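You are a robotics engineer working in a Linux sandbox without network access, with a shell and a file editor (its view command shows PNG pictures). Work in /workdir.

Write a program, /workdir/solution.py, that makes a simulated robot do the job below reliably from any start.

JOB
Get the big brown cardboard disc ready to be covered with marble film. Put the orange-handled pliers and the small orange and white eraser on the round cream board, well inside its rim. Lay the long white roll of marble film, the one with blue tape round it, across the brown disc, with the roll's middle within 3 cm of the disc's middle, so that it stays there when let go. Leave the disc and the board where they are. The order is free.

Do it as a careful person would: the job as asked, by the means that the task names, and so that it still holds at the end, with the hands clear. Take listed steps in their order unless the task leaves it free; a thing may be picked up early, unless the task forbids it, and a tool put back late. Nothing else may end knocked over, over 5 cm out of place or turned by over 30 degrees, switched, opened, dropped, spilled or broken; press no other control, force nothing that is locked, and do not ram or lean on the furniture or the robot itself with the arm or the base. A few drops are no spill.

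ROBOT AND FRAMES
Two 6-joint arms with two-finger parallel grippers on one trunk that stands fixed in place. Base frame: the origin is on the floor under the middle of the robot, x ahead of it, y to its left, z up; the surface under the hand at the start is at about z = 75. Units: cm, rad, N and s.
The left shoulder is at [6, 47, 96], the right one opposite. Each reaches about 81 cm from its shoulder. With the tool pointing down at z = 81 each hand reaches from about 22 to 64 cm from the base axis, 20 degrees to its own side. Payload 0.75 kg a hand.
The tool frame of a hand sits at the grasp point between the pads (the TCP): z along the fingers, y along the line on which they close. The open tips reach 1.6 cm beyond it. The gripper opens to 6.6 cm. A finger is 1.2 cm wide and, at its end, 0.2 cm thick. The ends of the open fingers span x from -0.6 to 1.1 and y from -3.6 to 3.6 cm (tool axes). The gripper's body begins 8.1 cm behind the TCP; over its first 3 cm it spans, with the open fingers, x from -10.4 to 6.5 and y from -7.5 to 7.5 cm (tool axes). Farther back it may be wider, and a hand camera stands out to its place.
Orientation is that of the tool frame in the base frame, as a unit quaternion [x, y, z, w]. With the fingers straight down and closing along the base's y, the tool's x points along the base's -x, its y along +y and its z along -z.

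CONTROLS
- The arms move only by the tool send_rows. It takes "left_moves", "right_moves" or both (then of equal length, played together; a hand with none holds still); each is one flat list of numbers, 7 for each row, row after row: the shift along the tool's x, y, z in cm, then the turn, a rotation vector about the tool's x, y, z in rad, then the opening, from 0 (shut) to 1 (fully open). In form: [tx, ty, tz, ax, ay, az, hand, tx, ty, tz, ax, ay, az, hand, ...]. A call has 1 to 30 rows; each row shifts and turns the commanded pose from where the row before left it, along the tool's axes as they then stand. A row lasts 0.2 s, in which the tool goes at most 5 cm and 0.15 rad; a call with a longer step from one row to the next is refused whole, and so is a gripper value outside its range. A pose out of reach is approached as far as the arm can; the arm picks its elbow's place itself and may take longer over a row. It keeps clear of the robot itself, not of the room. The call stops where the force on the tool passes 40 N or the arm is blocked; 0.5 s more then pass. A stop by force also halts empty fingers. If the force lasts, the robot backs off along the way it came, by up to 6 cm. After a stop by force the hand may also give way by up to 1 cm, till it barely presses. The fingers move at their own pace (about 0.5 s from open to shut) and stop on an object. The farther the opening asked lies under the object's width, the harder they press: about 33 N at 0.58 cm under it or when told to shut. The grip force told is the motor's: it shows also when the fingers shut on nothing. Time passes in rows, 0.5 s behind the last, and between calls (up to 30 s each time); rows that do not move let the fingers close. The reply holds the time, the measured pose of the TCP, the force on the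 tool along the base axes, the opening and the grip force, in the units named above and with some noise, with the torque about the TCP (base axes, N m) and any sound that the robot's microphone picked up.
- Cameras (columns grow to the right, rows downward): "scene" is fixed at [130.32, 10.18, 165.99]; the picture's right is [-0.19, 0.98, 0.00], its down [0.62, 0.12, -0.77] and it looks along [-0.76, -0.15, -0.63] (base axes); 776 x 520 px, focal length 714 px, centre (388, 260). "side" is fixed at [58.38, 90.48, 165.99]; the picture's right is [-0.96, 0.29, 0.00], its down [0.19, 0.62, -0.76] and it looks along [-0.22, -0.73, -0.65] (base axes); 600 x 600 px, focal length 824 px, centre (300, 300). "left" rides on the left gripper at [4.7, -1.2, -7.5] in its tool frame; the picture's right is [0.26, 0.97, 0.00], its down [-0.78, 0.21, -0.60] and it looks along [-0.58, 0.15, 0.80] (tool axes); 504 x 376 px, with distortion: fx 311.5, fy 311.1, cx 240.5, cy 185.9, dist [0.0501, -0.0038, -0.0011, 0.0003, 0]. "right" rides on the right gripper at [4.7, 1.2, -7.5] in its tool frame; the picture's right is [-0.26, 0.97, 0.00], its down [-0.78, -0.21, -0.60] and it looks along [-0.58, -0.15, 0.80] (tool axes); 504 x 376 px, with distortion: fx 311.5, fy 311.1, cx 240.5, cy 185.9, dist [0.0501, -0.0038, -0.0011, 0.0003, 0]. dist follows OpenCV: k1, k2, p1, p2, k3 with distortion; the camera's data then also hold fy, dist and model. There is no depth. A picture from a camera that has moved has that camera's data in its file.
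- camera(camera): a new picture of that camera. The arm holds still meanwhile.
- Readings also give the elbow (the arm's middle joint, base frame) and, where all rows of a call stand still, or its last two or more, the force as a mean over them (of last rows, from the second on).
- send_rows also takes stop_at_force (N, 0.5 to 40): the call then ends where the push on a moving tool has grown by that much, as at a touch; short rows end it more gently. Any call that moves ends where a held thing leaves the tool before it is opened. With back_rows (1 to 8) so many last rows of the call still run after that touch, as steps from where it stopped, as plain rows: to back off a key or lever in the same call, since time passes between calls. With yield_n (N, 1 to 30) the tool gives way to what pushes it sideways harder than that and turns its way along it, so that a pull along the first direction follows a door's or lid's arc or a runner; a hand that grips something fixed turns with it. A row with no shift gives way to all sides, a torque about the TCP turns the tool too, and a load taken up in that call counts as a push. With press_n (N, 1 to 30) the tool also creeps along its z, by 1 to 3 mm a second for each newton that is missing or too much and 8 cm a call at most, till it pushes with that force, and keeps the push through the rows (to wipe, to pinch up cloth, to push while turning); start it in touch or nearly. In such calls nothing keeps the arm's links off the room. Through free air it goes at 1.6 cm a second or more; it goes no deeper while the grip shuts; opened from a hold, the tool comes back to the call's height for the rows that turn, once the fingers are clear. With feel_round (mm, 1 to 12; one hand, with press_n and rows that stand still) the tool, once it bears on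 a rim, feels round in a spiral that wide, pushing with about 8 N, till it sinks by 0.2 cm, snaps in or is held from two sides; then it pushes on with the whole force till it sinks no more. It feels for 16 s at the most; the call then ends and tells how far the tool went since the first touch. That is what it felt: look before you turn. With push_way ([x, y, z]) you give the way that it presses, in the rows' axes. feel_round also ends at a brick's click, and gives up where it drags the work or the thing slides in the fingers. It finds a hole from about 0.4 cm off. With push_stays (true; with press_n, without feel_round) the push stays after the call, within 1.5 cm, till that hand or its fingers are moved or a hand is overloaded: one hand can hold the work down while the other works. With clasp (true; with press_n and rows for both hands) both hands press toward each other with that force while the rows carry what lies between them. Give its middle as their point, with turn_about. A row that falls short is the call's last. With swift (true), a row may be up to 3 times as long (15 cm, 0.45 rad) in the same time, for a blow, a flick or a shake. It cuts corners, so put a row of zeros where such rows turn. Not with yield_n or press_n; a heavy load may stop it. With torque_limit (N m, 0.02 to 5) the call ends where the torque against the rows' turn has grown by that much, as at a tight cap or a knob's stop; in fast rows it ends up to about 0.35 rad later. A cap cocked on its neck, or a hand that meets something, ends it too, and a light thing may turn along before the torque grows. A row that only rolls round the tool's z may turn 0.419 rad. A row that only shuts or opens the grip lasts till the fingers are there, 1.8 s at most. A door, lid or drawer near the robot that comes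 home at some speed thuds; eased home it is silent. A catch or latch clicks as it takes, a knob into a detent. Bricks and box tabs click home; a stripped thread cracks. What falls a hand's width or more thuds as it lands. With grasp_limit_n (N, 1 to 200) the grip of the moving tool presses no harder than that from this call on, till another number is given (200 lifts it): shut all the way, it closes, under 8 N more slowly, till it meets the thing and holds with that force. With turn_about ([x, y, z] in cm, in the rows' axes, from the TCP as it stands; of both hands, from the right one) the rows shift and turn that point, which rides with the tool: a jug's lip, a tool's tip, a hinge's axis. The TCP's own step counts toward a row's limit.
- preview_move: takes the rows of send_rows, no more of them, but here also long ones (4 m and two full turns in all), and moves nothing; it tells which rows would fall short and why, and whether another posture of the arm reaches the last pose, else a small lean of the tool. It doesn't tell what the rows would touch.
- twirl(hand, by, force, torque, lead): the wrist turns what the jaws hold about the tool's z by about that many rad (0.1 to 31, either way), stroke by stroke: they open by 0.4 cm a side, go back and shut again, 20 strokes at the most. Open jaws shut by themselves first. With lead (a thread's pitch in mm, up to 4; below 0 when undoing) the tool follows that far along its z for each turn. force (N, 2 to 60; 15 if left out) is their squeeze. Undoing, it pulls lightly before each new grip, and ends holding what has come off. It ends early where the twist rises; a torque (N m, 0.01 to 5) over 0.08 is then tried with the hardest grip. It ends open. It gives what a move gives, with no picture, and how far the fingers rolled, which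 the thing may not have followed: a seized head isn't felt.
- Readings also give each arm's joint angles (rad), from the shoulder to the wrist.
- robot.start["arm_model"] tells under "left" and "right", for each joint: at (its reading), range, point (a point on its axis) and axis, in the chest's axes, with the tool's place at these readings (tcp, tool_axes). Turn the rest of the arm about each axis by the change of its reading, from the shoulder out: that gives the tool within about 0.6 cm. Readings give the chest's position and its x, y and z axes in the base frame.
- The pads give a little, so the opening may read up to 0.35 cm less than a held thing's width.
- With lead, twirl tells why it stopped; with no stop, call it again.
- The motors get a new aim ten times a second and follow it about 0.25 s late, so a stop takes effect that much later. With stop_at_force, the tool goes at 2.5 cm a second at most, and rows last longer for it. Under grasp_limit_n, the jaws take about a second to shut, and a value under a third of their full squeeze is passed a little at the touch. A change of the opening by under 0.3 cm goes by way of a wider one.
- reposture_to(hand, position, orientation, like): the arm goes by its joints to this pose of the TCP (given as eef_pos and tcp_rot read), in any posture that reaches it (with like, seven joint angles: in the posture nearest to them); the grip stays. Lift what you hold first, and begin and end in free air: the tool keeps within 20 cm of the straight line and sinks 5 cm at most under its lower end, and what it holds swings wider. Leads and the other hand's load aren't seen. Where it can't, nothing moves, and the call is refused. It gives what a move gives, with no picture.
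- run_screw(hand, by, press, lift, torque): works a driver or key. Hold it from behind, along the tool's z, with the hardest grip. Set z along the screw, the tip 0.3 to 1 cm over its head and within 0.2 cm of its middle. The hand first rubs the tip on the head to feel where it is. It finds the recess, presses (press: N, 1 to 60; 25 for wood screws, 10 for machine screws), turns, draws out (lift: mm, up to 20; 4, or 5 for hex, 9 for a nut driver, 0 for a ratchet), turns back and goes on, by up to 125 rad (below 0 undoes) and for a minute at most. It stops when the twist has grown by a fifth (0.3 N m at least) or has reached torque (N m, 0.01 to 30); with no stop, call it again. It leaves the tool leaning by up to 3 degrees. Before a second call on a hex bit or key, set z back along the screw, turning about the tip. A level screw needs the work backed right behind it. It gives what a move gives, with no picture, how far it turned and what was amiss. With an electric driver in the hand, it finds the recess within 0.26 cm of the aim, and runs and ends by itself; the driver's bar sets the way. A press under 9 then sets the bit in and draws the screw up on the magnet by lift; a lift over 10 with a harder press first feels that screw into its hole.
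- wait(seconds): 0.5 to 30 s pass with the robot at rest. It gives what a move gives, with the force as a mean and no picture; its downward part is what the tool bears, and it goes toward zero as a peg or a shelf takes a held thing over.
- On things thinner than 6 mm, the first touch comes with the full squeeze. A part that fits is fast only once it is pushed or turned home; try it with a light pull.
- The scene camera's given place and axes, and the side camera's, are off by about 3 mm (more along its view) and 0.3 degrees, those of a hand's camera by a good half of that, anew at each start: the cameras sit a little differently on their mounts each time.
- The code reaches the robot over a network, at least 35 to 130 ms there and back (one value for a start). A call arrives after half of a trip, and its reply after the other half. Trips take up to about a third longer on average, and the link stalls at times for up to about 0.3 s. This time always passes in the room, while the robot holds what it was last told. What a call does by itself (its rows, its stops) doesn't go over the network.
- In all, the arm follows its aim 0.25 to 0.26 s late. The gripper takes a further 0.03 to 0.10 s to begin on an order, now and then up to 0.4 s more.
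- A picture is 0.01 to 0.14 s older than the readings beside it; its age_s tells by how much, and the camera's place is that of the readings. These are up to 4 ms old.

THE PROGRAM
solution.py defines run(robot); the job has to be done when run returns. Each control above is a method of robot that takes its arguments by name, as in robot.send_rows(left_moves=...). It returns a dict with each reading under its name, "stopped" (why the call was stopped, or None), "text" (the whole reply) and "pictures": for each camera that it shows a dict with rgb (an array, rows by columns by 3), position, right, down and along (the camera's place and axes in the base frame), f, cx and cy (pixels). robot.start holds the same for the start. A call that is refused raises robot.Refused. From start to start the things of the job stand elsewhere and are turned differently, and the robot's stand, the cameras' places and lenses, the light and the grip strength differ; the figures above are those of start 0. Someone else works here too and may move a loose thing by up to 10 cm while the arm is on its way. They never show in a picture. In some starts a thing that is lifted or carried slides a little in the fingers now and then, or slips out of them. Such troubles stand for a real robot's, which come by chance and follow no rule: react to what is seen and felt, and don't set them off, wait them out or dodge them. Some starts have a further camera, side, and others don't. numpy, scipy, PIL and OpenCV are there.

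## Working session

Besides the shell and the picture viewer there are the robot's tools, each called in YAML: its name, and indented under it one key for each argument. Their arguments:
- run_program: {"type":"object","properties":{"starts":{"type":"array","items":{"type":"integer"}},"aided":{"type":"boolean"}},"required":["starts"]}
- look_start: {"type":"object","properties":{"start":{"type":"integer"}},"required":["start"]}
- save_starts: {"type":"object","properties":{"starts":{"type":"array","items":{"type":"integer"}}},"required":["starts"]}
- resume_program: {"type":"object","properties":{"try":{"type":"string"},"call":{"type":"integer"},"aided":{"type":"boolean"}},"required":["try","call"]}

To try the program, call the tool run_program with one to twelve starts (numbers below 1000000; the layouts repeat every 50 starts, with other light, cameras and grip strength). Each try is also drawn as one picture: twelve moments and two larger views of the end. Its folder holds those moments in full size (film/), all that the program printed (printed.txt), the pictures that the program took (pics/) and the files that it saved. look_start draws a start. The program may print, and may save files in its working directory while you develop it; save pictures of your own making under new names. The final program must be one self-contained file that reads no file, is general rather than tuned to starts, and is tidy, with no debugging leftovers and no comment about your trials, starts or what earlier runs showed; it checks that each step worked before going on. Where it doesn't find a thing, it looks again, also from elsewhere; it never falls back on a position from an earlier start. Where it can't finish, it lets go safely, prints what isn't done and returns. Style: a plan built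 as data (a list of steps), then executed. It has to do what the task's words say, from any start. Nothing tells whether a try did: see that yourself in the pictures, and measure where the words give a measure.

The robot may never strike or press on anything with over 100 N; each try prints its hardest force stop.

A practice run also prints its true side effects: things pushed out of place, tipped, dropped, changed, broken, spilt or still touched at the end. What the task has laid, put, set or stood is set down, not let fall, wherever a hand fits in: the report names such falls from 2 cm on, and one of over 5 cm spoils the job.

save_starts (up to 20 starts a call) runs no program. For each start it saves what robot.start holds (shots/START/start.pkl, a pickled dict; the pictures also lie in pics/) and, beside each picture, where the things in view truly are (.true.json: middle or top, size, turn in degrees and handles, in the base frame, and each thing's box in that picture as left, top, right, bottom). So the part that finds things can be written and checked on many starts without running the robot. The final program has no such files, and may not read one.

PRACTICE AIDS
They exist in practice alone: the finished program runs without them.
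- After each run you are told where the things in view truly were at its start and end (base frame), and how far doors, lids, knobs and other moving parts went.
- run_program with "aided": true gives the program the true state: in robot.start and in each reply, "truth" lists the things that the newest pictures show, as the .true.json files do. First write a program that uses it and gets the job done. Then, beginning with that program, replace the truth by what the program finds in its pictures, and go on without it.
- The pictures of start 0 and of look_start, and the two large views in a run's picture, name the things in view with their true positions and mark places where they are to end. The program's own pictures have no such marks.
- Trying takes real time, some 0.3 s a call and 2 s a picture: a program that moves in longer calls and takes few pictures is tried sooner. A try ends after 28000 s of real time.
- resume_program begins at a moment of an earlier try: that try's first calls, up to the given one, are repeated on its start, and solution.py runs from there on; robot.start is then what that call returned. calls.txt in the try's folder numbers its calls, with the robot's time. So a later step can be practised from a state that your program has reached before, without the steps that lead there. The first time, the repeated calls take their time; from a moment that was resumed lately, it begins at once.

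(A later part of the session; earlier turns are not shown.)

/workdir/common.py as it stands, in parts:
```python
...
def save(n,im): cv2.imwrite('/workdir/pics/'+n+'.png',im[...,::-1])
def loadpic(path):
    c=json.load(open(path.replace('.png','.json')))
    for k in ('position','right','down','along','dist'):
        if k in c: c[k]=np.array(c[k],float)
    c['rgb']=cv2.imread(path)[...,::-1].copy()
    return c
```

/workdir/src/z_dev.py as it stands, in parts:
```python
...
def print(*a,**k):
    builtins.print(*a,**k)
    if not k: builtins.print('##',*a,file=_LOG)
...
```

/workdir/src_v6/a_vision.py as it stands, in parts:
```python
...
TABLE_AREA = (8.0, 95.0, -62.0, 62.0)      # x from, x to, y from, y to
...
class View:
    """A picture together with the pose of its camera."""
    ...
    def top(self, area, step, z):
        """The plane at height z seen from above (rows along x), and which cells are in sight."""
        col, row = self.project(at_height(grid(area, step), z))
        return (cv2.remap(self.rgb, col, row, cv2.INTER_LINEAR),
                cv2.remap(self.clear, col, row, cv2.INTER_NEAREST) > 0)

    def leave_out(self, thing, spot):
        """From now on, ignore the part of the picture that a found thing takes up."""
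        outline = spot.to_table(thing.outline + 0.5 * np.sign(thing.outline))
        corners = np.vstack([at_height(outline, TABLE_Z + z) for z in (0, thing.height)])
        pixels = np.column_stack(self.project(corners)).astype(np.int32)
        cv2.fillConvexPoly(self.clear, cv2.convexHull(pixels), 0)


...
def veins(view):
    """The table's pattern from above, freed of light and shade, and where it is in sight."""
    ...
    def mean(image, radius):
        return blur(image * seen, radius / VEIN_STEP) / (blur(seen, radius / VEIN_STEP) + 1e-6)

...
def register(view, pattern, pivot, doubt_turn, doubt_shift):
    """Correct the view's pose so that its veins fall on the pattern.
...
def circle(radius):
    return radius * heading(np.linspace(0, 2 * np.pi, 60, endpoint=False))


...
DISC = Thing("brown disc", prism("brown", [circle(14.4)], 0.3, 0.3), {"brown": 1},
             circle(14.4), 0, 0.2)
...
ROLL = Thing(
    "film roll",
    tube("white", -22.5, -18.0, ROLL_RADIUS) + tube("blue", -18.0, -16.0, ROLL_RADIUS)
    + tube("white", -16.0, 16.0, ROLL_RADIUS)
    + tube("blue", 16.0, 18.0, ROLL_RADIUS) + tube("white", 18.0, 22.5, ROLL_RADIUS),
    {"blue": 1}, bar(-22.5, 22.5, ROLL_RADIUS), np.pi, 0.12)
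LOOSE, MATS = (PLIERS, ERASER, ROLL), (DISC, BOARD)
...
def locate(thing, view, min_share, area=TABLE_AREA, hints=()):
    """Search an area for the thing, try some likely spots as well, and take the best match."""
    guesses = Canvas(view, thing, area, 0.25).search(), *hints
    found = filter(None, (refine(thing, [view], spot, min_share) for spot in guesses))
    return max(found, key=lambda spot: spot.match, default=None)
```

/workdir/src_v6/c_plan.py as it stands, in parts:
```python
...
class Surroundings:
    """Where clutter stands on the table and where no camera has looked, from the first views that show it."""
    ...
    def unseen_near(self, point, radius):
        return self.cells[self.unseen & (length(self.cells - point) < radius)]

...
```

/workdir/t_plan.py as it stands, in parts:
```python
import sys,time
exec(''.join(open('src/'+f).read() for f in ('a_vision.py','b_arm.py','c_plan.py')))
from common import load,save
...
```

View /workdir/runs/024_start102/film.png

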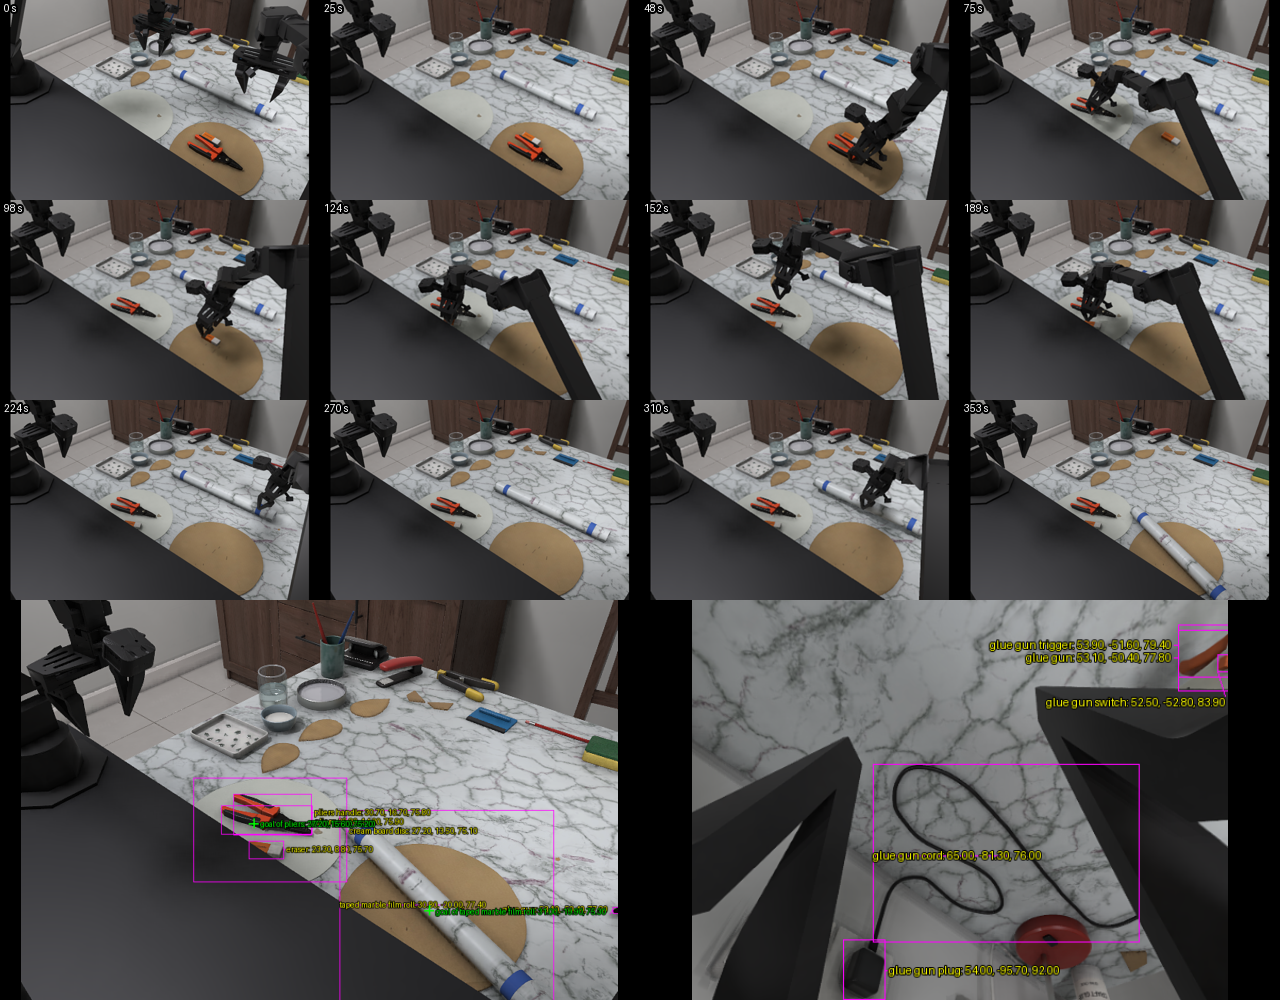

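run_program:
  starts: [40,41,42,43,44,45,46,47,48,49]

```text
start 40: the program ran to its end; ended at 342 s after 243 calls; force stops 0; side effects: none; picture: runs/025_start40/film.png
truly, at the start (base frame, cm): eraser middle [35.3, -5.5, 75.9], turned -90.0 degrees; cream board top [30.1, 22.6, 75.2], turned 0.0 degrees; pliers middle [30.1, -10.0, 76.0], turned -90.0 degrees; taped marble film roll middle [60.4, 9.6, 77.1], turned -90.0 degrees; brown cardboard disc top [31.0, -10.0, 75.3], turned -90.0 degrees; plain cardboard petal middle [45.4, 37.5, 75.1], turned -76.0 degrees; plain cardboard petal middle [59.4, 37.8, 75.1], turned -98.0 degrees; mirror piece middle [47.2, 45.9, 75.5], turned 29.0 degrees; mirror piece middle [44.9, 46.2, 75.5], turned 34.0 degrees; cream board disc middle [32.2, 22.5, 75.1], turned 0.0 degrees; mirror piece middle [42.0, 45.9, 75.5], turned -1.0 degrees; paste dish middle [55.5, 46.7, 76.6], turned -90.0 degrees; mirror piece middle [47.1, 48.0, 75.5], turned 82.0 degrees; mirror piece middle [42.3, 48.0, 75.5], turned -7.0 degrees; mirror piece middle [44.2, 49.3, 75.5], turned 46.0 degrees; pliers handle middle [32.5, -7.9, 76.0], turned to -0.0 degrees (shut 0.0, open 22.0)
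truly, at the end (base frame, cm): eraser middle [28.0, 20.6, 75.7], turned -90.0 degrees; cream board top [30.1, 22.6, 75.2], turned 0.0 degrees; pliers middle [33.9, 22.3, 75.9], turned -91.0 degrees; taped marble film roll middle [30.9, -10.3, 77.4], turned -76.0 degrees; brown cardboard disc top [30.9, -9.9, 75.3], turned -90.0 degrees; cardboard disc middle [30.9, -9.9, 75.2], turned -90.0 degrees; cream board disc middle [32.2, 22.5, 75.1], turned 0.0 degrees; pliers handle middle [36.4, 24.3, 75.8], turned to 0.0 degrees (shut 0.0, open 22.0)
truly, parts that move: pliers handle turns from 0 (shut) to 22 (open) degrees: -0 at the start, -0 to -0 on the way, 0 at the end; glue gun switch slides from 0 (shut) to 9 (open) mm: -0 at the start, -0 to -0 on the way, -0 at the end; glue gun stand turns from 0 (shut) to 135 (open) degrees: -0 at the start, -0 to -0 on the way, -0 at the end; glue gun trigger turns from 0 (shut) to 16 (open) degrees: -0 at the start, -0 to -0 on the way, -0 at the end
pliers onto the cream board: left hand, from (31.5, -10.2) at 91 deg to (30.2, 22.8) at 90 deg
Looking again, because there is no room for the eraser.
pliers onto the cream board: left hand, from (31.4, 23.7) at 93 deg to (35.2, 22.9) at 90 deg
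eraser onto the cream board: left hand, from (35.7, -4.3) at 87 deg to (28.0, 21.5) at 90 deg
film roll onto the brown disc: left hand, from (61.1, 10.0) at 90 deg to (51.7, -1.9) at 90 deg
film roll onto the brown disc: right hand, from (51.6, -2.8) at 88 deg to (31.6, -10.0) at 104 deg
All steps are done.

start 41: the program ran to its end; ended at 338 s after 245 calls; force stops 0; side effects: none; picture: runs/025_start41/film.png
truly, at the start (base frame, cm): eraser middle [40.3, -10.5, 75.9], turned -90.0 degrees; cream board top [37.0, 18.0, 75.2], turned 179.0 degrees; pliers middle [35.1, -15.0, 76.0], turned -90.0 degrees; taped marble film roll middle [54.0, -7.2, 77.1], turned -90.0 degrees; brown cardboard disc top [36.0, -15.0, 75.3], turned -90.0 degrees; pliers handle middle [37.5, -12.9, 76.0], turned to -0.0 degrees (shut 0.0, open 22.0); cardboard disc middle [36.0, -15.0, 75.2], turned -90.0 degrees; cream board disc middle [34.9, 18.1, 75.1], turned 179.0 degrees; glue gun stand middle [54.3, -39.3, 76.6], turned to -0.0 degrees (shut 0.0, open 135.0); plain cardboard petal middle [50.4, 32.5, 75.1], turned -76.0 degrees; glue gun switch middle [57.5, -47.8, 83.9], slid to -0.0 (shut 0.0, open 0.9); glue gun middle [58.1, -45.4, 77.8], turned 124.0 degrees; mirror piece middle [47.0, 40.9, 75.5], turned -1.0 degrees; glue gun trigger middle [58.9, -46.6, 79.4], turned to -0.0 degrees (shut 0.0, open 16.0); mirror piece middle [47.3, 43.0, 75.5], turned -7.0 degrees; mirror piece middle [45.6, 45.0, 75.5], turned -44.0 degrees
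truly, at the end (base frame, cm): eraser middle [31.4, 16.4, 75.7], turned -61.0 degrees; cream board top [37.0, 18.0, 75.2], turned 179.0 degrees; pliers middle [36.9, 17.9, 75.9], turned -86.0 degrees; taped marble film roll middle [35.7, -15.2, 77.4], turned -112.0 degrees; brown cardboard disc top [36.0, -15.1, 75.3], turned -90.0 degrees; cream board disc middle [34.9, 18.1, 75.1], turned 179.0 degrees; cardboard disc middle [36.0, -15.1, 75.2], turned -90.0 degrees; pliers handle middle [39.2, 20.1, 75.8], turned to 0.0 degrees (shut 0.0, open 22.0)
truly, parts that move: pliers handle turns from 0 (shut) to 22 (open) degrees: -0 at the start, -0 to -0 on the way, 0 at the end; glue gun stand turns from 0 (shut) to 135 (open) degrees: -0 at the start, -0 to -0 on the way, -0 at the end; glue gun switch slides from 0 (shut) to 9 (open) mm: -0 at the start, -0 to -0 on the way, -0 at the end; glue gun trigger turns from 0 (shut) to 16 (open) degrees: -0 at the start, -0 to -0 on the way, -0 at the end
pliers onto the cream board: right hand, from (35.4, -15.1) at 90 deg to (32.6, 2.9) at 90 deg
pliers onto the cream board: left hand, from (32.5, 2.7) at 92 deg to (37.4, 18.1) at 90 deg
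eraser onto the cream board: right hand, from (40.2, -9.4) at 90 deg to (38.6, -5.4) at 130 deg
eraser onto the cream board: left hand, from (39.0, -5.2) at 128 deg to (30.0, 18.0) at 120 deg
film roll onto the brown disc: right hand, from (53.7, -7.1) at 90 deg to (35.2, -15.1) at 68 deg
All steps are done.

start 42: the program ran to its end; ended at 333 s after 248 calls; force stops 0; side effects: none; picture: runs/025_start42/film.png
truly, at the start (base frame, cm): eraser middle [35.3, -10.5, 75.9], turned -90.0 degrees; cream board top [31.3, 17.8, 75.3], turned 3.0 degrees; pliers middle [30.1, -15.0, 76.0], turned -90.0 degrees; taped marble film roll middle [59.2, -1.6, 77.1], turned -90.0 degrees; brown cardboard disc top [31.0, -15.0, 75.3], turned -90.0 degrees; pliers handle middle [32.5, -12.9, 76.0], turned to -0.0 degrees (shut 0.0, open 22.0); cardboard disc middle [31.0, -15.0, 75.2], turned -90.0 degrees; cream board disc middle [33.4, 17.8, 75.2], turned 3.0 degrees; glue gun stand middle [49.3, -39.3, 76.6], turned to -0.0 degrees (shut 0.0, open 135.0); glue gun middle [53.1, -45.4, 77.8], turned 124.0 degrees; loaded glue stick middle [55.3, -48.7, 86.8], turned 124.0 degrees; glue gun trigger middle [53.9, -46.6, 79.4], turned to -0.0 degrees (shut 0.0, open 16.0); plain cardboard petal middle [45.4, 32.5, 75.1], turned -76.0 degrees
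truly, at the end (base frame, cm): eraser middle [29.7, 17.6, 75.8], turned -104.0 degrees; cream board top [31.3, 17.8, 75.3], turned 3.0 degrees; pliers middle [35.1, 16.2, 76.0], turned -104.0 degrees; taped marble film roll middle [31.4, -13.9, 77.4], turned -80.0 degrees; brown cardboard disc top [30.9, -14.8, 75.3], turned -90.0 degrees; cardboard disc middle [30.9, -14.8, 75.2], turned -90.0 degrees; cream board disc middle [33.4, 17.9, 75.2], turned 3.0 degrees; pliers handle middle [38.0, 17.6, 76.0], turned to 0.0 degrees (shut 0.0, open 22.0)
truly, parts that move: pliers handle turns from 0 (shut) to 22 (open) degrees: -0 at the start, -0 to -0 on the way, 0 at the end; glue gun stand turns from 0 (shut) to 135 (open) degrees: -0 at the start, -0 to -0 on the way, -0 at the end; glue gun trigger turns from 0 (shut) to 16 (open) degrees: -0 at the start, -0 to -0 on the way, -0 at the end
pliers onto the cream board: right hand, from (31.8, -15.2) at 91 deg to (37.8, 8.8) at 71 deg
pliers onto the cream board: left hand, from (37.8, 8.5) at 71 deg to (36.2, 16.1) at 75 deg
eraser onto the cream board: left hand, from (36.0, -9.4) at 93 deg to (30.1, 19.0) at 75 deg
film roll onto the brown disc: right hand, from (59.8, -1.5) at 90 deg to (51.8, -6.6) at 80 deg
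film roll onto the brown disc: right hand, from (52.3, -6.2) at 79 deg to (31.8, -14.6) at 100 deg
All steps are done.

start 43: the program ran to its end; ended at 399 s after 300 calls; force stops 0; side effects: none; picture: runs/025_start43/film.png
truly, at the start (base frame, cm): eraser middle [35.2, -14.7, 75.9], turned -135.0 degrees; cream board top [46.5, 13.0, 75.2], turned 48.0 degrees; pliers middle [28.4, -14.2, 76.0], turned -135.0 degrees; taped marble film roll middle [63.5, -25.0, 77.1], turned -135.0 degrees; brown cardboard disc top [29.0, -14.8, 75.3], turned -135.0 degrees; pliers handle middle [31.5, -14.5, 76.0], turned to -0.0 degrees (shut 0.0, open 22.0); cardboard disc middle [29.0, -14.8, 75.2], turned -135.0 degrees; cream board disc middle [48.0, 14.5, 75.1], turned 48.0 degrees; glue gun stand middle [24.8, -44.9, 76.6], turned to -0.0 degrees (shut 0.0, open 135.0); glue gun middle [23.1, -51.9, 77.8], turned 79.0 degrees; loaded glue stick middle [22.4, -55.9, 86.8], turned 79.0 degrees; glue gun trigger middle [22.8, -53.4, 79.4], turned to -0.0 degrees (shut 0.0, open 16.0)
truly, at the end (base frame, cm): eraser middle [43.1, 13.1, 75.7], turned -92.0 degrees; cream board top [46.6, 13.0, 75.2], turned 48.0 degrees; pliers middle [49.0, 14.1, 75.9], turned -89.0 degrees; taped marble film roll middle [30.0, -14.1, 77.4], turned -106.0 degrees; brown cardboard disc top [29.0, -14.9, 75.3], turned -135.0 degrees; cardboard disc middle [29.0, -14.9, 75.2], turned -135.0 degrees; glue gun stand middle [24.8, -44.9, 76.6], turned to -0.0 degrees (shut 0.0, open 135.0); loaded glue stick middle [22.4, -55.9, 86.8], turned 79.0 degrees; glue gun middle [23.1, -51.9, 77.8], turned 79.0 degrees; glue gun trigger middle [22.8, -53.4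, 79.4], turned to -0.0 degrees (shut 0.0, open 16.0)
truly, parts that move: pliers handle turns from 0 (shut) to 22 (open) degrees: -0 at the start, -0 to -0 on the way, 0 at the end; glue gun stand turns from 0 (shut) to 135 (open) degrees: -0 at the start, -0 to -0 on the way, -0 at the end; glue gun trigger turns from 0 (shut) to 16 (open) degrees: -0 at the start, -0 to -0 on the way, -0 at the end
pliers onto the cream board: right hand, from (29.3, -14.7) at 45 deg to (43.3, -0.7) at 85 deg
pliers onto the cream board: left hand, from (43.5, -1.0) at 86 deg to (50.2, 14.9) at 90 deg
eraser onto the cream board: right hand, from (36.6, -13.6) at 47 deg to (42.6, 6.4) at 67 deg
eraser onto the cream board: left hand, from (42.8, 6.1) at 69 deg to (43.6, 14.9) at 90 deg
film roll onto the brown disc: right hand, from (64.1, -24.6) at 45 deg to (53.9, -16.6) at 45 deg
film roll onto the brown disc: right hand, from (54.2, -16.7) at 44 deg to (30.0, -14.3) at 76 deg
All steps are done.

start 44: the program ran to its end; ended at 378 s after 278 calls; force stops 0; side effects: glue gun was pushed out of place; picture: runs/025_start44/film.png
truly, at the start (base frame, cm): eraser middle [35.3, -10.5, 75.9], turned -90.0 degrees; cream board top [24.3, 15.8, 75.2], turned 80.0 degrees; pliers middle [30.1, -15.0, 76.0], turned -90.0 degrees; taped marble film roll middle [55.0, 2.7, 77.1], turned -90.0 degrees; brown cardboard disc top [31.0, -15.0, 75.3], turned -90.0 degrees; cream board disc middle [24.7, 17.9, 75.1], turned 80.0 degrees; pliers handle middle [32.5, -12.9, 76.0], turned to -0.0 degrees (shut 0.0, open 22.0); cardboard disc middle [31.0, -15.0, 75.2], turned -90.0 degrees; plain cardboard petal middle [45.4, 32.5, 75.1], turned -76.0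 degrees; mirror piece middle [42.0, 40.9, 75.5], turned -1.0 degrees; mirror piece middle [44.9, 41.2, 75.5], turned 34.0 degrees; mirror piece middle [42.3, 43.0, 75.5], turned -7.0 degrees; mirror piece middle [44.2, 44.3, 75.5], turned 46.0 degrees; plain cardboard petal middle [59.4, 32.8, 75.1], turned -98.0 degrees; mirror tray middle [44.0, 46.2, 75.9], turned -87.0 degrees; mirror piece middle [46.7, 46.3, 75.5], turned -4.0 degrees
truly, at the end (base frame, cm): eraser middle [23.1, 13.3, 75.7], turned -76.0 degrees; cream board top [24.3, 15.8, 75.2], turned 80.0 degrees; pliers middle [28.0, 19.0, 75.9], turned -58.0 degrees; taped marble film roll middle [31.4, -15.0, 77.4], turned -105.0 degrees; brown cardboard disc top [31.1, -14.7, 75.3], turned -90.0 degrees; cream board disc middle [24.7, 17.9, 75.1], turned 80.0 degrees; pliers handle middle [29.1, 22.0, 75.8], turned to 0.0 degrees (shut 0.0, open 22.0); cardboard disc middle [31.1, -14.7, 75.2], turned -90.0 degrees
truly, parts that move: pliers handle turns from 0 (shut) to 22 (open) degrees: -0 at the start, -0 to -0 on the way, 0 at the end; glue gun stand turns from 0 (shut) to 135 (open) degrees: -0 at the start, -0 to -0 on the way, -0 at the end; glue gun trigger turns from 0 (shut) to 16 (open) degrees: -0 at the start, -0 to -0 on the way, -0 at the end
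pliers onto the cream board: right hand, from (30.3, -15.6) at 91 deg to (34.0, 8.4) at 91 deg
pliers onto the cream board: left hand, from (33.8, 8.8) at 91 deg to (27.9, 18.8) at 120 deg
eraser onto the cream board: right hand, from (34.6, -9.6) at 88 deg to (22.8, 13.8) at 105 deg
film roll onto the brown disc: right hand, from (54.6, 2.5) at 90 deg to (50.9, -17.1) at 90 deg
Looking again, because the right arm was stopped: stopped in row 12 (right hand): the held thing left the tool; the commanded pose is now the measured one.
film roll onto the brown disc: right hand, from (56.3, -2.6) at 90 deg to (50.9, -17.0) at 90 deg
film roll onto the brown disc: right hand, from (50.9, -17.0) at 91 deg to (30.8, -15.1) at 76 deg
All steps are done.

start 45: the program ran to its end; ended at 331 s after 233 calls; force stops 0; side effects: none; picture: runs/025_start45/film.png
truly, at the start (base frame, cm): eraser middle [35.3, -15.5, 75.9], turned -90.0 degrees; cream board top [30.4, 8.0, 75.2], turned 91.0 degrees; pliers middle [30.1, -20.0, 76.0], turned -90.0 degrees; taped marble film roll middle [63.0, -7.7, 77.1], turned -90.0 degrees; brown cardboard disc top [31.0, -20.0, 75.3], turned -90.0 degrees; cream board disc middle [30.5, 10.1, 75.1], turned 91.0 degrees; pliers handle middle [32.5, -17.9, 76.0], turned to -0.0 degrees (shut 0.0, open 22.0); cardboard disc middle [31.0, -20.0, 75.2], turned -90.0 degrees; plain cardboard petal middle [45.4, 27.5, 75.1], turned -76.0 degrees; glue gun stand middle [49.3, -44.3, 76.6], turned to -0.0 degrees (shut 0.0, open 135.0); loaded glue stick middle [55.3, -53.7, 86.8], turned 124.0 degrees; glue gun middle [53.1, -50.4, 77.8], turned 124.0 degrees; mirror piece middle [42.0, 35.9, 75.5], turned -1.0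 degrees; mirror piece middle [44.9, 36.2, 75.5], turned 34.0 degrees; glue gun trigger middle [53.9, -51.6, 79.4], turned to -0.0 degrees (shut 0.0, open 16.0); mirror piece middle [47.2, 35.9, 75.5], turned 29.0 degrees
truly, at the end (base frame, cm): eraser middle [34.8, 8.6, 75.7], turned -121.0 degrees; cream board top [30.4, 8.0, 75.2], turned 91.0 degrees; pliers middle [26.6, 9.4, 75.9], turned -92.0 degrees; taped marble film roll middle [31.4, -18.7, 77.4], turned -106.0 degrees; brown cardboard disc top [31.1, -19.7, 75.3], turned -90.0 degrees; cardboard disc middle [31.1, -19.7, 75.2], turned -90.0 degrees; pliers handle middle [29.1, 11.4, 75.8], turned to 0.0 degrees (shut 0.0, open 22.0); cream board disc middle [30.5, 10.1, 75.1], turned 91.0 degrees
truly, parts that move: pliers handle turns from 0 (shut) to 22 (open) degrees: -0 at the start, -0 to -0 on the way, 0 at the end; glue gun stand turns from 0 (shut) to 135 (open) degrees: -0 at the start, -0 to -0 on the way, -0 at the end; glue gun trigger turns from 0 (shut) to 16 (open) degrees: -0 at the start, -0 to -0 on the way, -0 at the end; glue gun switch slides from 0 (shut) to 9 (open) mm: -0 at the start, -0 to -0 on the way, -0 at the end
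pliers onto the cream board: right hand, from (31.0, -20.0) at 90 deg to (27.7, 8.2) at 105 deg
Looking again, because the right arm was stopped: stopped in row 9 (right hand): the held thing left the tool; the commanded pose is now the measured one.
pliers onto the cream board: right hand, from (31.0, -20.1) at 91 deg to (27.9, 9.4) at 90 deg
eraser onto the cream board: right hand, from (35.8, -14.0) at 89 deg to (35.0, 8.8) at 60 deg
film roll onto the brown disc: right hand, from (63.0, -7.5) at 90 deg to (51.3, -9.2) at 90 deg
film roll onto the brown disc: right hand, from (50.7, -8.8) at 91 deg to (31.1, -19.3) at 72 deg
All steps are done.

start 46: the program ran to its end; ended at 101 s after 35 calls; force stops 0; side effects: none; picture: runs/025_start46/film.png
truly, at the start (base frame, cm): eraser middle [28.2, -35.9, 75.9], turned -135.0 degrees; cream board top [42.7, -13.4, 75.2], turned 136.0 degrees; pliers middle [21.3, -35.4, 76.0], turned -135.0 degrees; taped marble film roll middle [44.6, -48.7, 77.1], turned -135.0 degrees; brown cardboard disc top [21.9, -36.1, 75.3], turned -135.0 degrees; cream board disc middle [41.3, -11.9, 75.1], turned 136.0 degrees; pliers handle middle [24.5, -35.7, 76.0], turned to -0.0 degrees (shut 0.0, open 22.0); cardboard disc middle [21.9, -36.0, 75.2], turned -135.0 degrees; glue gun stand middle [17.7, -66.1, 76.6], turned to -0.0 degrees (shut 0.0, open 135.0); plain cardboard petal middle [65.6, -12.6, 75.1], turned -121.0 degrees; glue gun middle [16.0, -73.2, 77.8], turned 79.0 degrees; loaded glue stick middle [15.3, -77.1, 86.8], turned 79.0 degrees; mirror piece middle [69.2, -4.3, 75.5], turned -46.0 degrees
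truly, at the end (base frame, cm): eraser middle [28.2, -35.9, 75.9], turned -135.0 degrees; cream board top [42.7, -13.4, 75.2], turned 136.0 degrees; pliers middle [21.3, -35.4, 76.0], turned -135.0 degrees; taped marble film roll middle [44.6, -48.7, 77.1], turned -135.0 degrees; brown cardboard disc top [21.9, -36.1, 75.3], turned -135.0 degrees; cardboard disc middle [21.9, -36.0, 75.2], turned -135.0 degrees; pliers handle middle [24.5, -35.7, 76.0], turned to -0.0 degrees (shut 0.0, open 22.0); cream board disc middle [41.3, -11.9, 75.1], turned 136.0 degrees
truly, parts that move: pliers handle turns from 0 (shut) to 22 (open) degrees: -0 at the start, -0 to -0 on the way, -0 at the end; glue gun stand turns from 0 (shut) to 135 (open) degrees: -0 at the start, -0 to -0 on the way, -0 at the end
use there is no room for the fingers beside the pliers.
Looking again, because there is no room for the fingers beside the eraser.
Looking again, because there is no room for the fingers beside the pliers.
Looking again, because there is no room for the fingers beside the eraser.
Looking again, because there is no room for the fingers beside the pliers.
Looking again, because there is no room for the fingers beside the eraser.
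Looking again, because there is no room for the fingers beside the pliers.
Looking again, because there is no room for the fingers beside the eraser.
Looking again, because there is no room for the fingers beside the pliers.
Looking again, because there is no room for the fingers beside the eraser.
Looking again, because there is no room for the fingers beside the pliers.
Looking again, because there is no room for the fingers beside the eraser.
Looking again, because there is no room for the fingers beside the pliers.
Looking again, because there is no room for the fingers beside the eraser.
Looking again, because there is no room for the fingers beside the pliers.
Looking again, because there is no room for the fingers beside the eraser.
Looking again, because there is no room for the fingers beside the pliers.
Looking again, because there is no room for the fingers beside the eraser.
Looking again, because there is no room for the fingers beside the pliers.
Looking again, because there is no room for the fingers beside the eraser.
Looking again, because there is no room for the fingers beside the pliers.
Looking again, because there is no room for the fingers beside the eraser.
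Looking again, because there is no room for the fingers beside the pliers.
Looking again, because there is no room for the fingers beside the eraser.
Looking again, because there is no room for the fingers beside the pliers.
Looking again, because there is no room for the fingers beside the eraser.
Looking again, because there is no room for the fingers beside the pliers.
Looking again, because there is no room for the fingers beside the eraser.
Looking again, because there is no room for the fingers beside the pliers.
Looking again, because there is no room for the fingers beside the eraser.
Looking again, because there is no room for the fingers beside the pliers.
Looking again, because there is no room for the fingers beside the eraser.
Not done: pliers onto the cream board.
Not done: eraser onto the cream board.
Not done: film roll onto the brown disc.

start 47: the program ran to its end; ended at 428 s after 339 calls; force stops 0; side effects: none; picture: runs/025_start47/film.png
truly, at the start (base frame, cm): eraser middle [45.3, -5.5, 75.9], turned -90.0 degrees; cream board top [35.1, 25.9, 75.2], turned -96.0 degrees; pliers middle [40.1, -10.0, 76.0], turned -90.0 degrees; taped marble film roll middle [60.9, -3.8, 77.1], turned -90.0 degrees; brown cardboard disc top [41.0, -10.0, 75.3], turned -90.0 degrees; cream board disc middle [34.8, 23.8, 75.1], turned -96.0 degrees; pliers handle middle [42.5, -7.9, 76.0], turned to -0.0 degrees (shut 0.0, open 22.0); cardboard disc middle [41.0, -10.0, 75.2], turned -90.0 degrees; plain cardboard petal middle [55.4, 37.5, 75.1], turned -76.0 degrees; mirror piece middle [57.1, 48.0, 75.5], turned 82.0 degrees
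truly, at the end (base frame, cm): eraser middle [31.3, 23.3, 75.7], turned -89.0 degrees; cream board top [35.2, 25.9, 75.2], turned -96.0 degrees; pliers middle [37.4, 24.0, 75.9], turned -88.0 degrees; taped marble film roll middle [41.1, -9.9, 77.2], turned -101.0 degrees; brown cardboard disc top [40.8, -9.6, 75.3], turned -89.0 degrees; cream board disc middle [34.9, 23.8, 75.1], turned -96.0 degrees; pliers handle middle [39.8, 26.1, 75.8], turned to 0.0 degrees (shut 0.0, open 22.0)
truly, parts that move: pliers handle turns from 0 (shut) to 22 (open) degrees: -0 at the start, -0 to -0 on the way, 0 at the end; glue gun stand turns from 0 (shut) to 135 (open) degrees: -0 at the start, -0 to -0 on the way, -0 at the end; glue gun trigger turns from 0 (shut) to 16 (open) degrees: -0 at the start, -0 to -0 on the way, -0 at the end
pliers onto the cream board: right hand, from (40.7, -10.0) at 90 deg to (34.5, 4.0) at 90 deg
pliers onto the cream board: left hand, from (34.4, 3.8) at 89 deg to (37.3, 24.3) at 90 deg
eraser onto the cream board: left hand, from (44.8, -3.8) at 92 deg to (30.8, 24.2) at 90 deg
film roll onto the brown disc: left hand, from (60.7, -3.6) at 90 deg to (58.5, 0.8) at 100 deg
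film roll onto the brown disc: left hand, from (59.9, 0.6) at 100 deg to (58.5, 6.8) at 100 deg
film roll onto the brown disc: left hand, from (59.7, 7.1) at 100 deg to (40.4, -9.3) at 80 deg
Looking again, because the left arm was stopped: stopped in row 13 (left hand): the held thing left the tool; the commanded pose is now the measured one.
film roll onto the brown disc: left hand, from (58.2, 6.7) at 97 deg to (40.5, -9.4) at 80 deg
All steps are done.

start 48: the program ran to its end; ended at 331 s after 248 calls; force stops 0; side effects: none; picture: runs/025_start48/film.png
truly, at the start (base frame, cm): eraser middle [40.3, -5.5, 75.9], turned -90.0 degrees; cream board top [31.8, 22.6, 75.2], turned -1.0 degrees; pliers middle [35.1, -10.0, 76.0], turned -90.0 degrees; taped marble film roll middle [63.2, -5.7, 77.1], turned -90.0 degrees; brown cardboard disc top [36.0, -10.0, 75.3], turned -90.0 degrees; cream board disc middle [33.9, 22.5, 75.1], turned -1.0 degrees; plain cardboard petal middle [50.4, 37.5, 75.1], turned -76.0 degrees; pliers handle middle [37.5, -7.9, 76.0], turned to -0.0 degrees (shut 0.0, open 22.0); cardboard disc middle [36.0, -10.0, 75.2], turned -90.0 degrees; mirror piece middle [47.0, 45.9, 75.5], turned -1.0 degrees; mirror piece middle [47.3, 48.0, 75.5], turned -7.0 degrees; plain cardboard petal middle [64.4, 37.8, 75.1], turned -98.0 degrees; mirror piece middle [49.2, 49.3, 75.5], turned 46.0 degrees; mirror piece middle [45.6, 50.0, 75.5], turned -44.0 degrees; mirror tray middle [49.0, 51.2, 75.9], turned -87.0 degrees; paste dish middle [60.5, 46.7, 76.6], turned -90.0 degrees
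truly, at the end (base frame, cm): eraser middle [30.0, 21.3, 75.7], turned -89.0 degrees; cream board top [31.8, 22.6, 75.2], turned 0.0 degrees; pliers middle [35.9, 22.0, 75.9], turned -102.0 degrees; taped marble film roll middle [36.4, -10.4, 77.4], turned -104.0 degrees; brown cardboard disc top [35.9, -10.1, 75.3], turned -90.0 degrees; cream board disc middle [33.9, 22.5, 75.1], turned 0.0 degrees; cardboard disc middle [35.9, -10.0, 75.2], turned -90.0 degrees; pliers handle middle [38.7, 23.5, 75.8], turned to 0.0 degrees (shut 0.0, open 22.0)
truly, parts that move: pliers handle turns from 0 (shut) to 22 (open) degrees: -0 at the start, -0 to -0 on the way, 0 at the end; glue gun stand turns from 0 (shut) to 135 (open) degrees: -0 at the start, -0 to -0 on the way, -0 at the end; glue gun switch slides from 0 (shut) to 9 (open) mm: -0 at the start, -0 to -0 on the way, -0 at the end; glue gun trigger turns from 0 (shut) to 16 (open) degrees: -0 at the start, -0 to -0 on the way, -0 at the end
pliers onto the cream board: right hand, from (36.4, -10.7) at 91 deg to (34.2, 3.3) at 71 deg
pliers onto the cream board: left hand, from (34.8, 2.8) at 71 deg to (36.8, 20.8) at 75 deg
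eraser onto the cream board: left hand, from (40.6, -5.0) at 91 deg to (29.9, 23.1) at 90 deg
film roll onto the brown disc: right hand, from (63.5, -6.1) at 89 deg to (54.3, 1.5) at 89 deg
film roll onto the brown disc: left hand, from (55.0, 2.1) at 90 deg to (36.2, -10.5) at 76 deg
All steps are done.

start 49: the program ran to its end; ended at 215 s after 152 calls; force stops 0; side effects: none; picture: runs/025_start49/film.png
truly, at the start (base frame, cm): eraser middle [35.3, -5.5, 75.9], turned -90.0 degrees; cream board top [26.7, 23.6, 75.2], turned -87.0 degrees; pliers middle [30.1, -10.0, 76.0], turned -90.0 degrees; taped marble film roll middle [55.4, 5.8, 77.1], turned -90.0 degrees; brown cardboard disc top [31.0, -10.0, 75.3], turned -90.0 degrees; cream board disc middle [26.7, 21.5, 75.1], turned -87.0 degrees; pliers handle middle [32.5, -7.9, 76.0], turned to -0.0 degrees (shut 0.0, open 22.0); cardboard disc middle [31.0, -10.0, 75.2], turned -90.0 degrees; plain cardboard petal middle [45.3, 37.5, 75.1], turned -76.0 degrees; mirror piece middle [42.0, 45.9, 75.5], turned -1.0 degrees; mirror piece middle [44.9, 46.2, 75.5], turned 34.0 degrees; mirror piece middle [47.2, 45.9, 75.5], turned 29.0 degrees; mirror piece middle [42.3, 48.0, 75.5], turned -7.0 degrees; plain cardboard petal middle [59.4, 37.8, 75.1], turned -98.0 degrees; mirror piece middle [47.1, 48.0, 75.5], turned 82.0 degrees; mirror piece middle [44.2, 49.3, 75.5], turned 46.0 degrees
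truly, at the end (base frame, cm): eraser middle [23.9, 18.3, 75.7], turned -105.0 degrees; cream board top [26.7, 23.6, 75.2], turned -87.0 degrees; pliers middle [29.9, 21.7, 75.9], turned -71.0 degrees; taped marble film roll middle [30.6, -10.8, 77.4], turned -113.0 degrees; brown cardboard disc top [31.0, -10.0, 75.3], turned -90.0 degrees; cream board disc middle [26.8, 21.5, 75.1], turned -87.0 degrees; pliers handle middle [31.6, 24.4, 75.8], turned to 0.0 degrees (shut 0.0, open 22.0); cardboard disc middle [30.9, -10.0, 75.2], turned -90.0 degrees
truly, parts that move: pliers handle turns from 0 (shut) to 22 (open) degrees: -0 at the start, -0 to -0 on the way, 0 at the end; glue gun stand turns from 0 (shut) to 135 (open) degrees: -0 at the start, -0 to -0 on the way, -0 at the end; glue gun switch slides from 0 (shut) to 9 (open) mm: -0 at the start, -0 to -0 on the way, -0 at the end; glue gun trigger turns from 0 (shut) to 16 (open) degrees: -0 at the start, -0 to -0 on the way, -0 at the end
pliers onto the cream board: left hand, from (30.7, -10.3) at 91 deg to (29.9, 21.0) at 105 deg
eraser onto the cream board: left hand, from (35.0, -4.7) at 89 deg to (23.2, 18.7) at 75 deg
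film roll onto the brown disc: left hand, from (55.0, 5.5) at 91 deg to (30.8, -10.1) at 68 deg
All steps are done.
```

View /workdir/runs/025_start44/film.png

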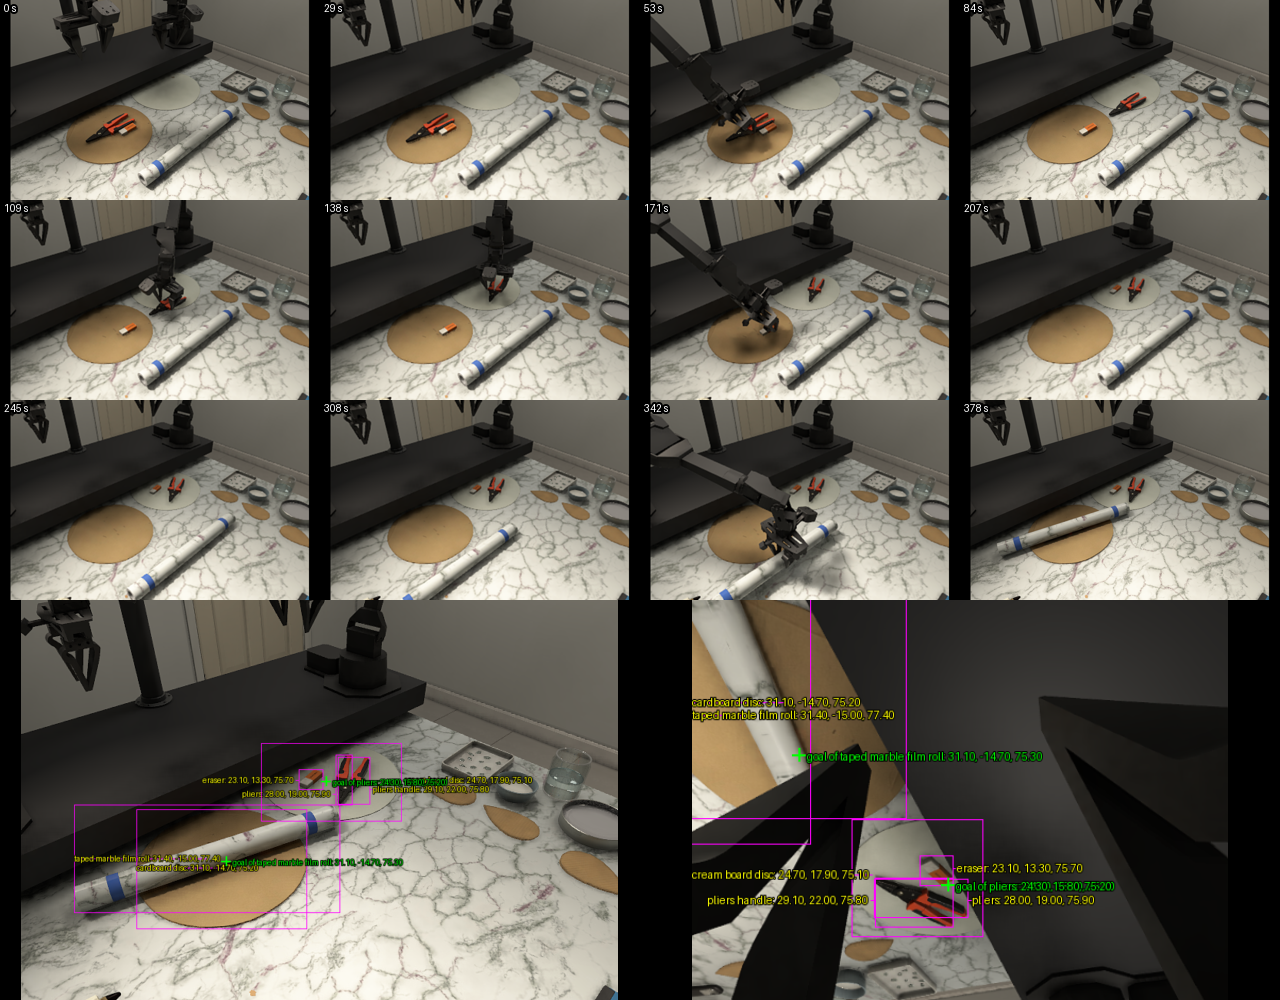

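View /workdir/runs/025_start46/film.png

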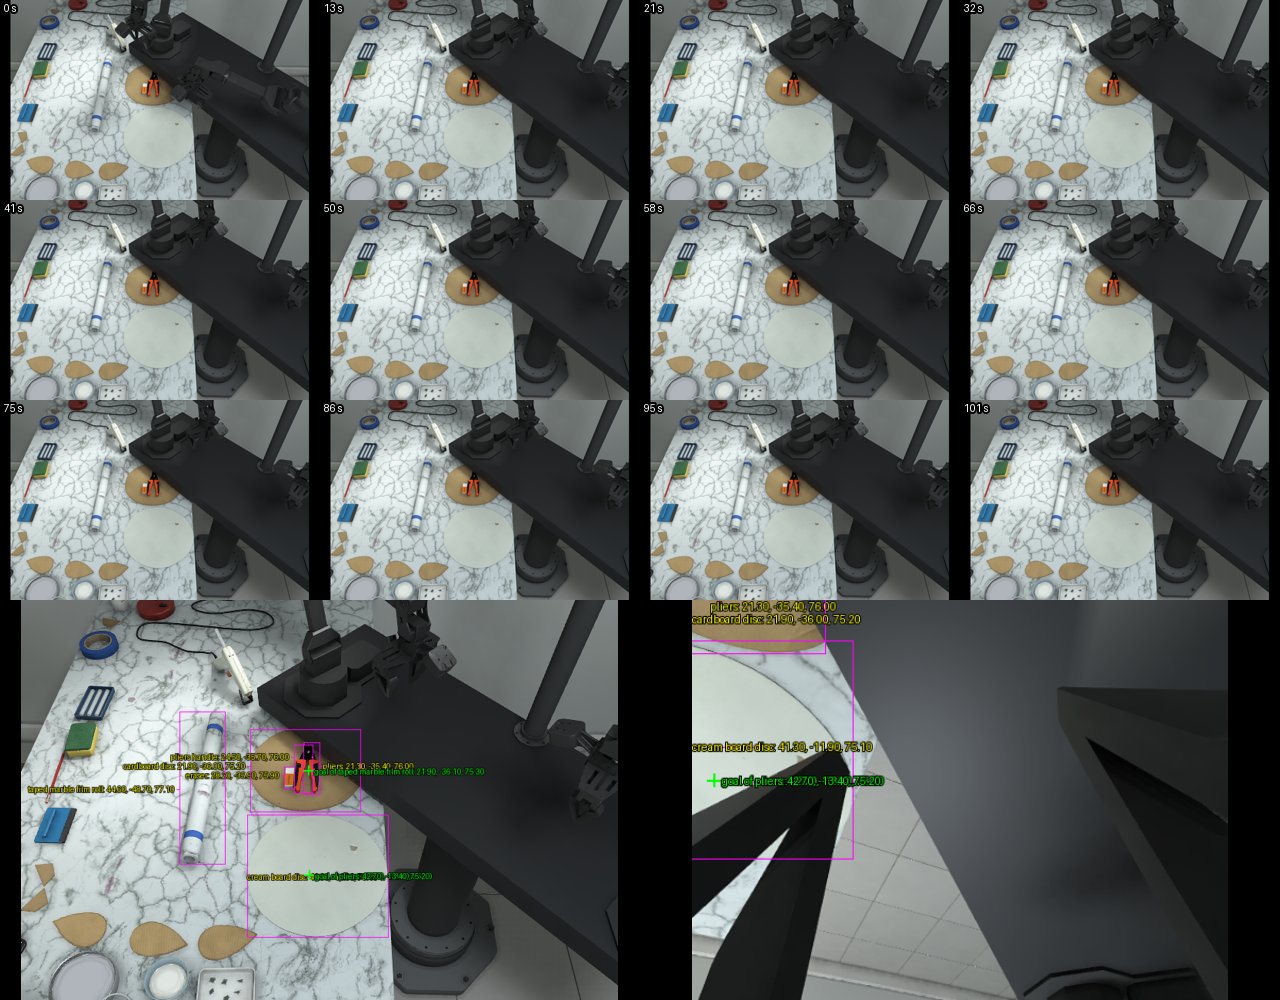

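```bash
cd /workdir; ls runs/025_start44/pics | grep png | tr '\n' ' '; echo; head -5 runs/025_start46/printed.txt; ls runs/025_start46/pics | grep png | head -12 | tr '\n' ' '
```

```text
000_left.png 000_right.png 000_scene.png 000_side.png 004_scene.png 007_right.png 012_right.png 015_right.png 018_right.png 066_scene.png 070_left.png 075_left.png 078_left.png 124_scene.png 127_right.png 131_right.png 134_right.png 168_scene.png 172_right.png 174_right.png 175_scene.png 178_right.png 179_scene.png 202_scene.png 205_right.png 207_right.png 208_scene.png 211_right.png 212_scene.png 255_scene.png 258_right.png 261_right.png 262_scene.png 265_right.png 266_scene.png 309_scene.png 311_scene.png 
Looking again, because there is no room for the fingers beside the pliers.
Looking again, because there is no room for the fingers beside the eraser.
Looking again, because there is no room for the fingers beside the pliers.
Looking again, because there is no room for the fingers beside the eraser.
Looking again, because there is no room for the fingers beside the pliers.
000_left.png 000_right.png 000_scene.png 000_side.png 004_scene.png 005_scene.png 006_scene.png 007_scene.png 008_scene.png 009_scene.png 010_scene.png 011_scene.png 
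```

save_starts:
  starts: [40,41,42,43,44,45,46,47,48,49]

```text
shots/40: start.pkl, pics/000_scene.true.json, pics/000_right.true.json, pics/000_left.true.json, pics/000_side.true.json
shots/41: start.pkl, pics/000_scene.true.json, pics/000_right.true.json, pics/000_left.true.json, pics/000_side.true.json
shots/42: start.pkl, pics/000_scene.true.json, pics/000_right.true.json, pics/000_left.true.json, pics/000_side.true.json
shots/43: start.pkl, pics/000_scene.true.json, pics/000_right.true.json, pics/000_left.true.json, pics/000_side.true.json
shots/44: start.pkl, pics/000_scene.true.json, pics/000_right.true.json, pics/000_left.true.json, pics/000_side.true.json
shots/45: start.pkl, pics/000_scene.true.json, pics/000_right.true.json, pics/000_left.true.json, pics/000_side.true.json
shots/46: start.pkl, pics/000_scene.true.json, pics/000_right.true.json, pics/000_left.true.json, pics/000_side.true.json
shots/47: start.pkl, pics/000_scene.true.json, pics/000_right.true.json, pics/000_left.true.json, pics/000_side.true.json
shots/48: start.pkl, pics/000_scene.true.json, pics/000_right.true.json, pics/000_left.true.json, pics/000_side.true.json
shots/49: start.pkl, pics/000_scene.true.json, pics/000_right.true.json, pics/000_left.true.json, pics/000_side.true.json
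```

```bash
cd /workdir && cat > t_haz.py <<'E'
import sys,glob
exec(''.join(open('src/'+f).read() for f in ('a_vision.py','b_arm.py','c_plan.py')))
from common import load,save,loadpic
d=sys.argv[1]
scene=View(loadpic(f'{d}/pics/{sys.argv[2]}_scene.png')); P={}
for group in (LOOSE,MATS):
    for t in group: P[t]=locate(t,scene,0.15 if t in MATS else 0.6)
    for t in group: scene.leave_out(t,P[t])
pat=veins(scene)[0]
fing=View(loadpic(f'{d}/pics/000_right.png')).black
ov=[]
for n in sys.argv[3:]:
    v=View(loadpic(f'{d}/pics/{n}.png'),fing); print('reg',register(v,pat,v.position,0.05,1.0)); ov.append(v)
S0=Surroundings([scene],P); u=S0.unseen_near(P[DISC].xy,ROLL.radius+9); print(len(u),u.mean(0) if len(u) else '')
S=Surroundings([scene,*ov],P)
t=lambda v:np.clip(v.top(TABLE_AREA,0.2,75)[0]*200,0,255).astype(np.uint8)
g=lambda h:cv2.resize(np.uint8(np.clip(h,0,255)),t(scene).shape[1::-1],interpolation=cv2.INTER_NEAREST)[...,None].repeat(3,2)
ims=[t(scene),t(ov[0]) if ov else t(scene),g(S.unseen*255),g(S.hazard*12)]
for im in ims: cv2.circle(im,(int((-39.3+62)*5),int((49.3-8)*5)),4,(255,0,0),-1)
save('haz',np.vstack([np.hstack(ims[:2]),np.hstack(ims[2:])]))
E
python3 t_haz.py runs/025_start44 004 007_right
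```

```text
reg (Rotation.from_matrix(array([[ 0.99895164, -0.04574356,  0.00177393],
                            [ 0.04568145,  0.99861198,  0.02621664],
                            [-0.00297071, -0.02610812,  0.99965471]])), array([-0.1003086 , -0.27860758, -0.00160184]))
905 [ 51.3401105  -34.35977901]
```

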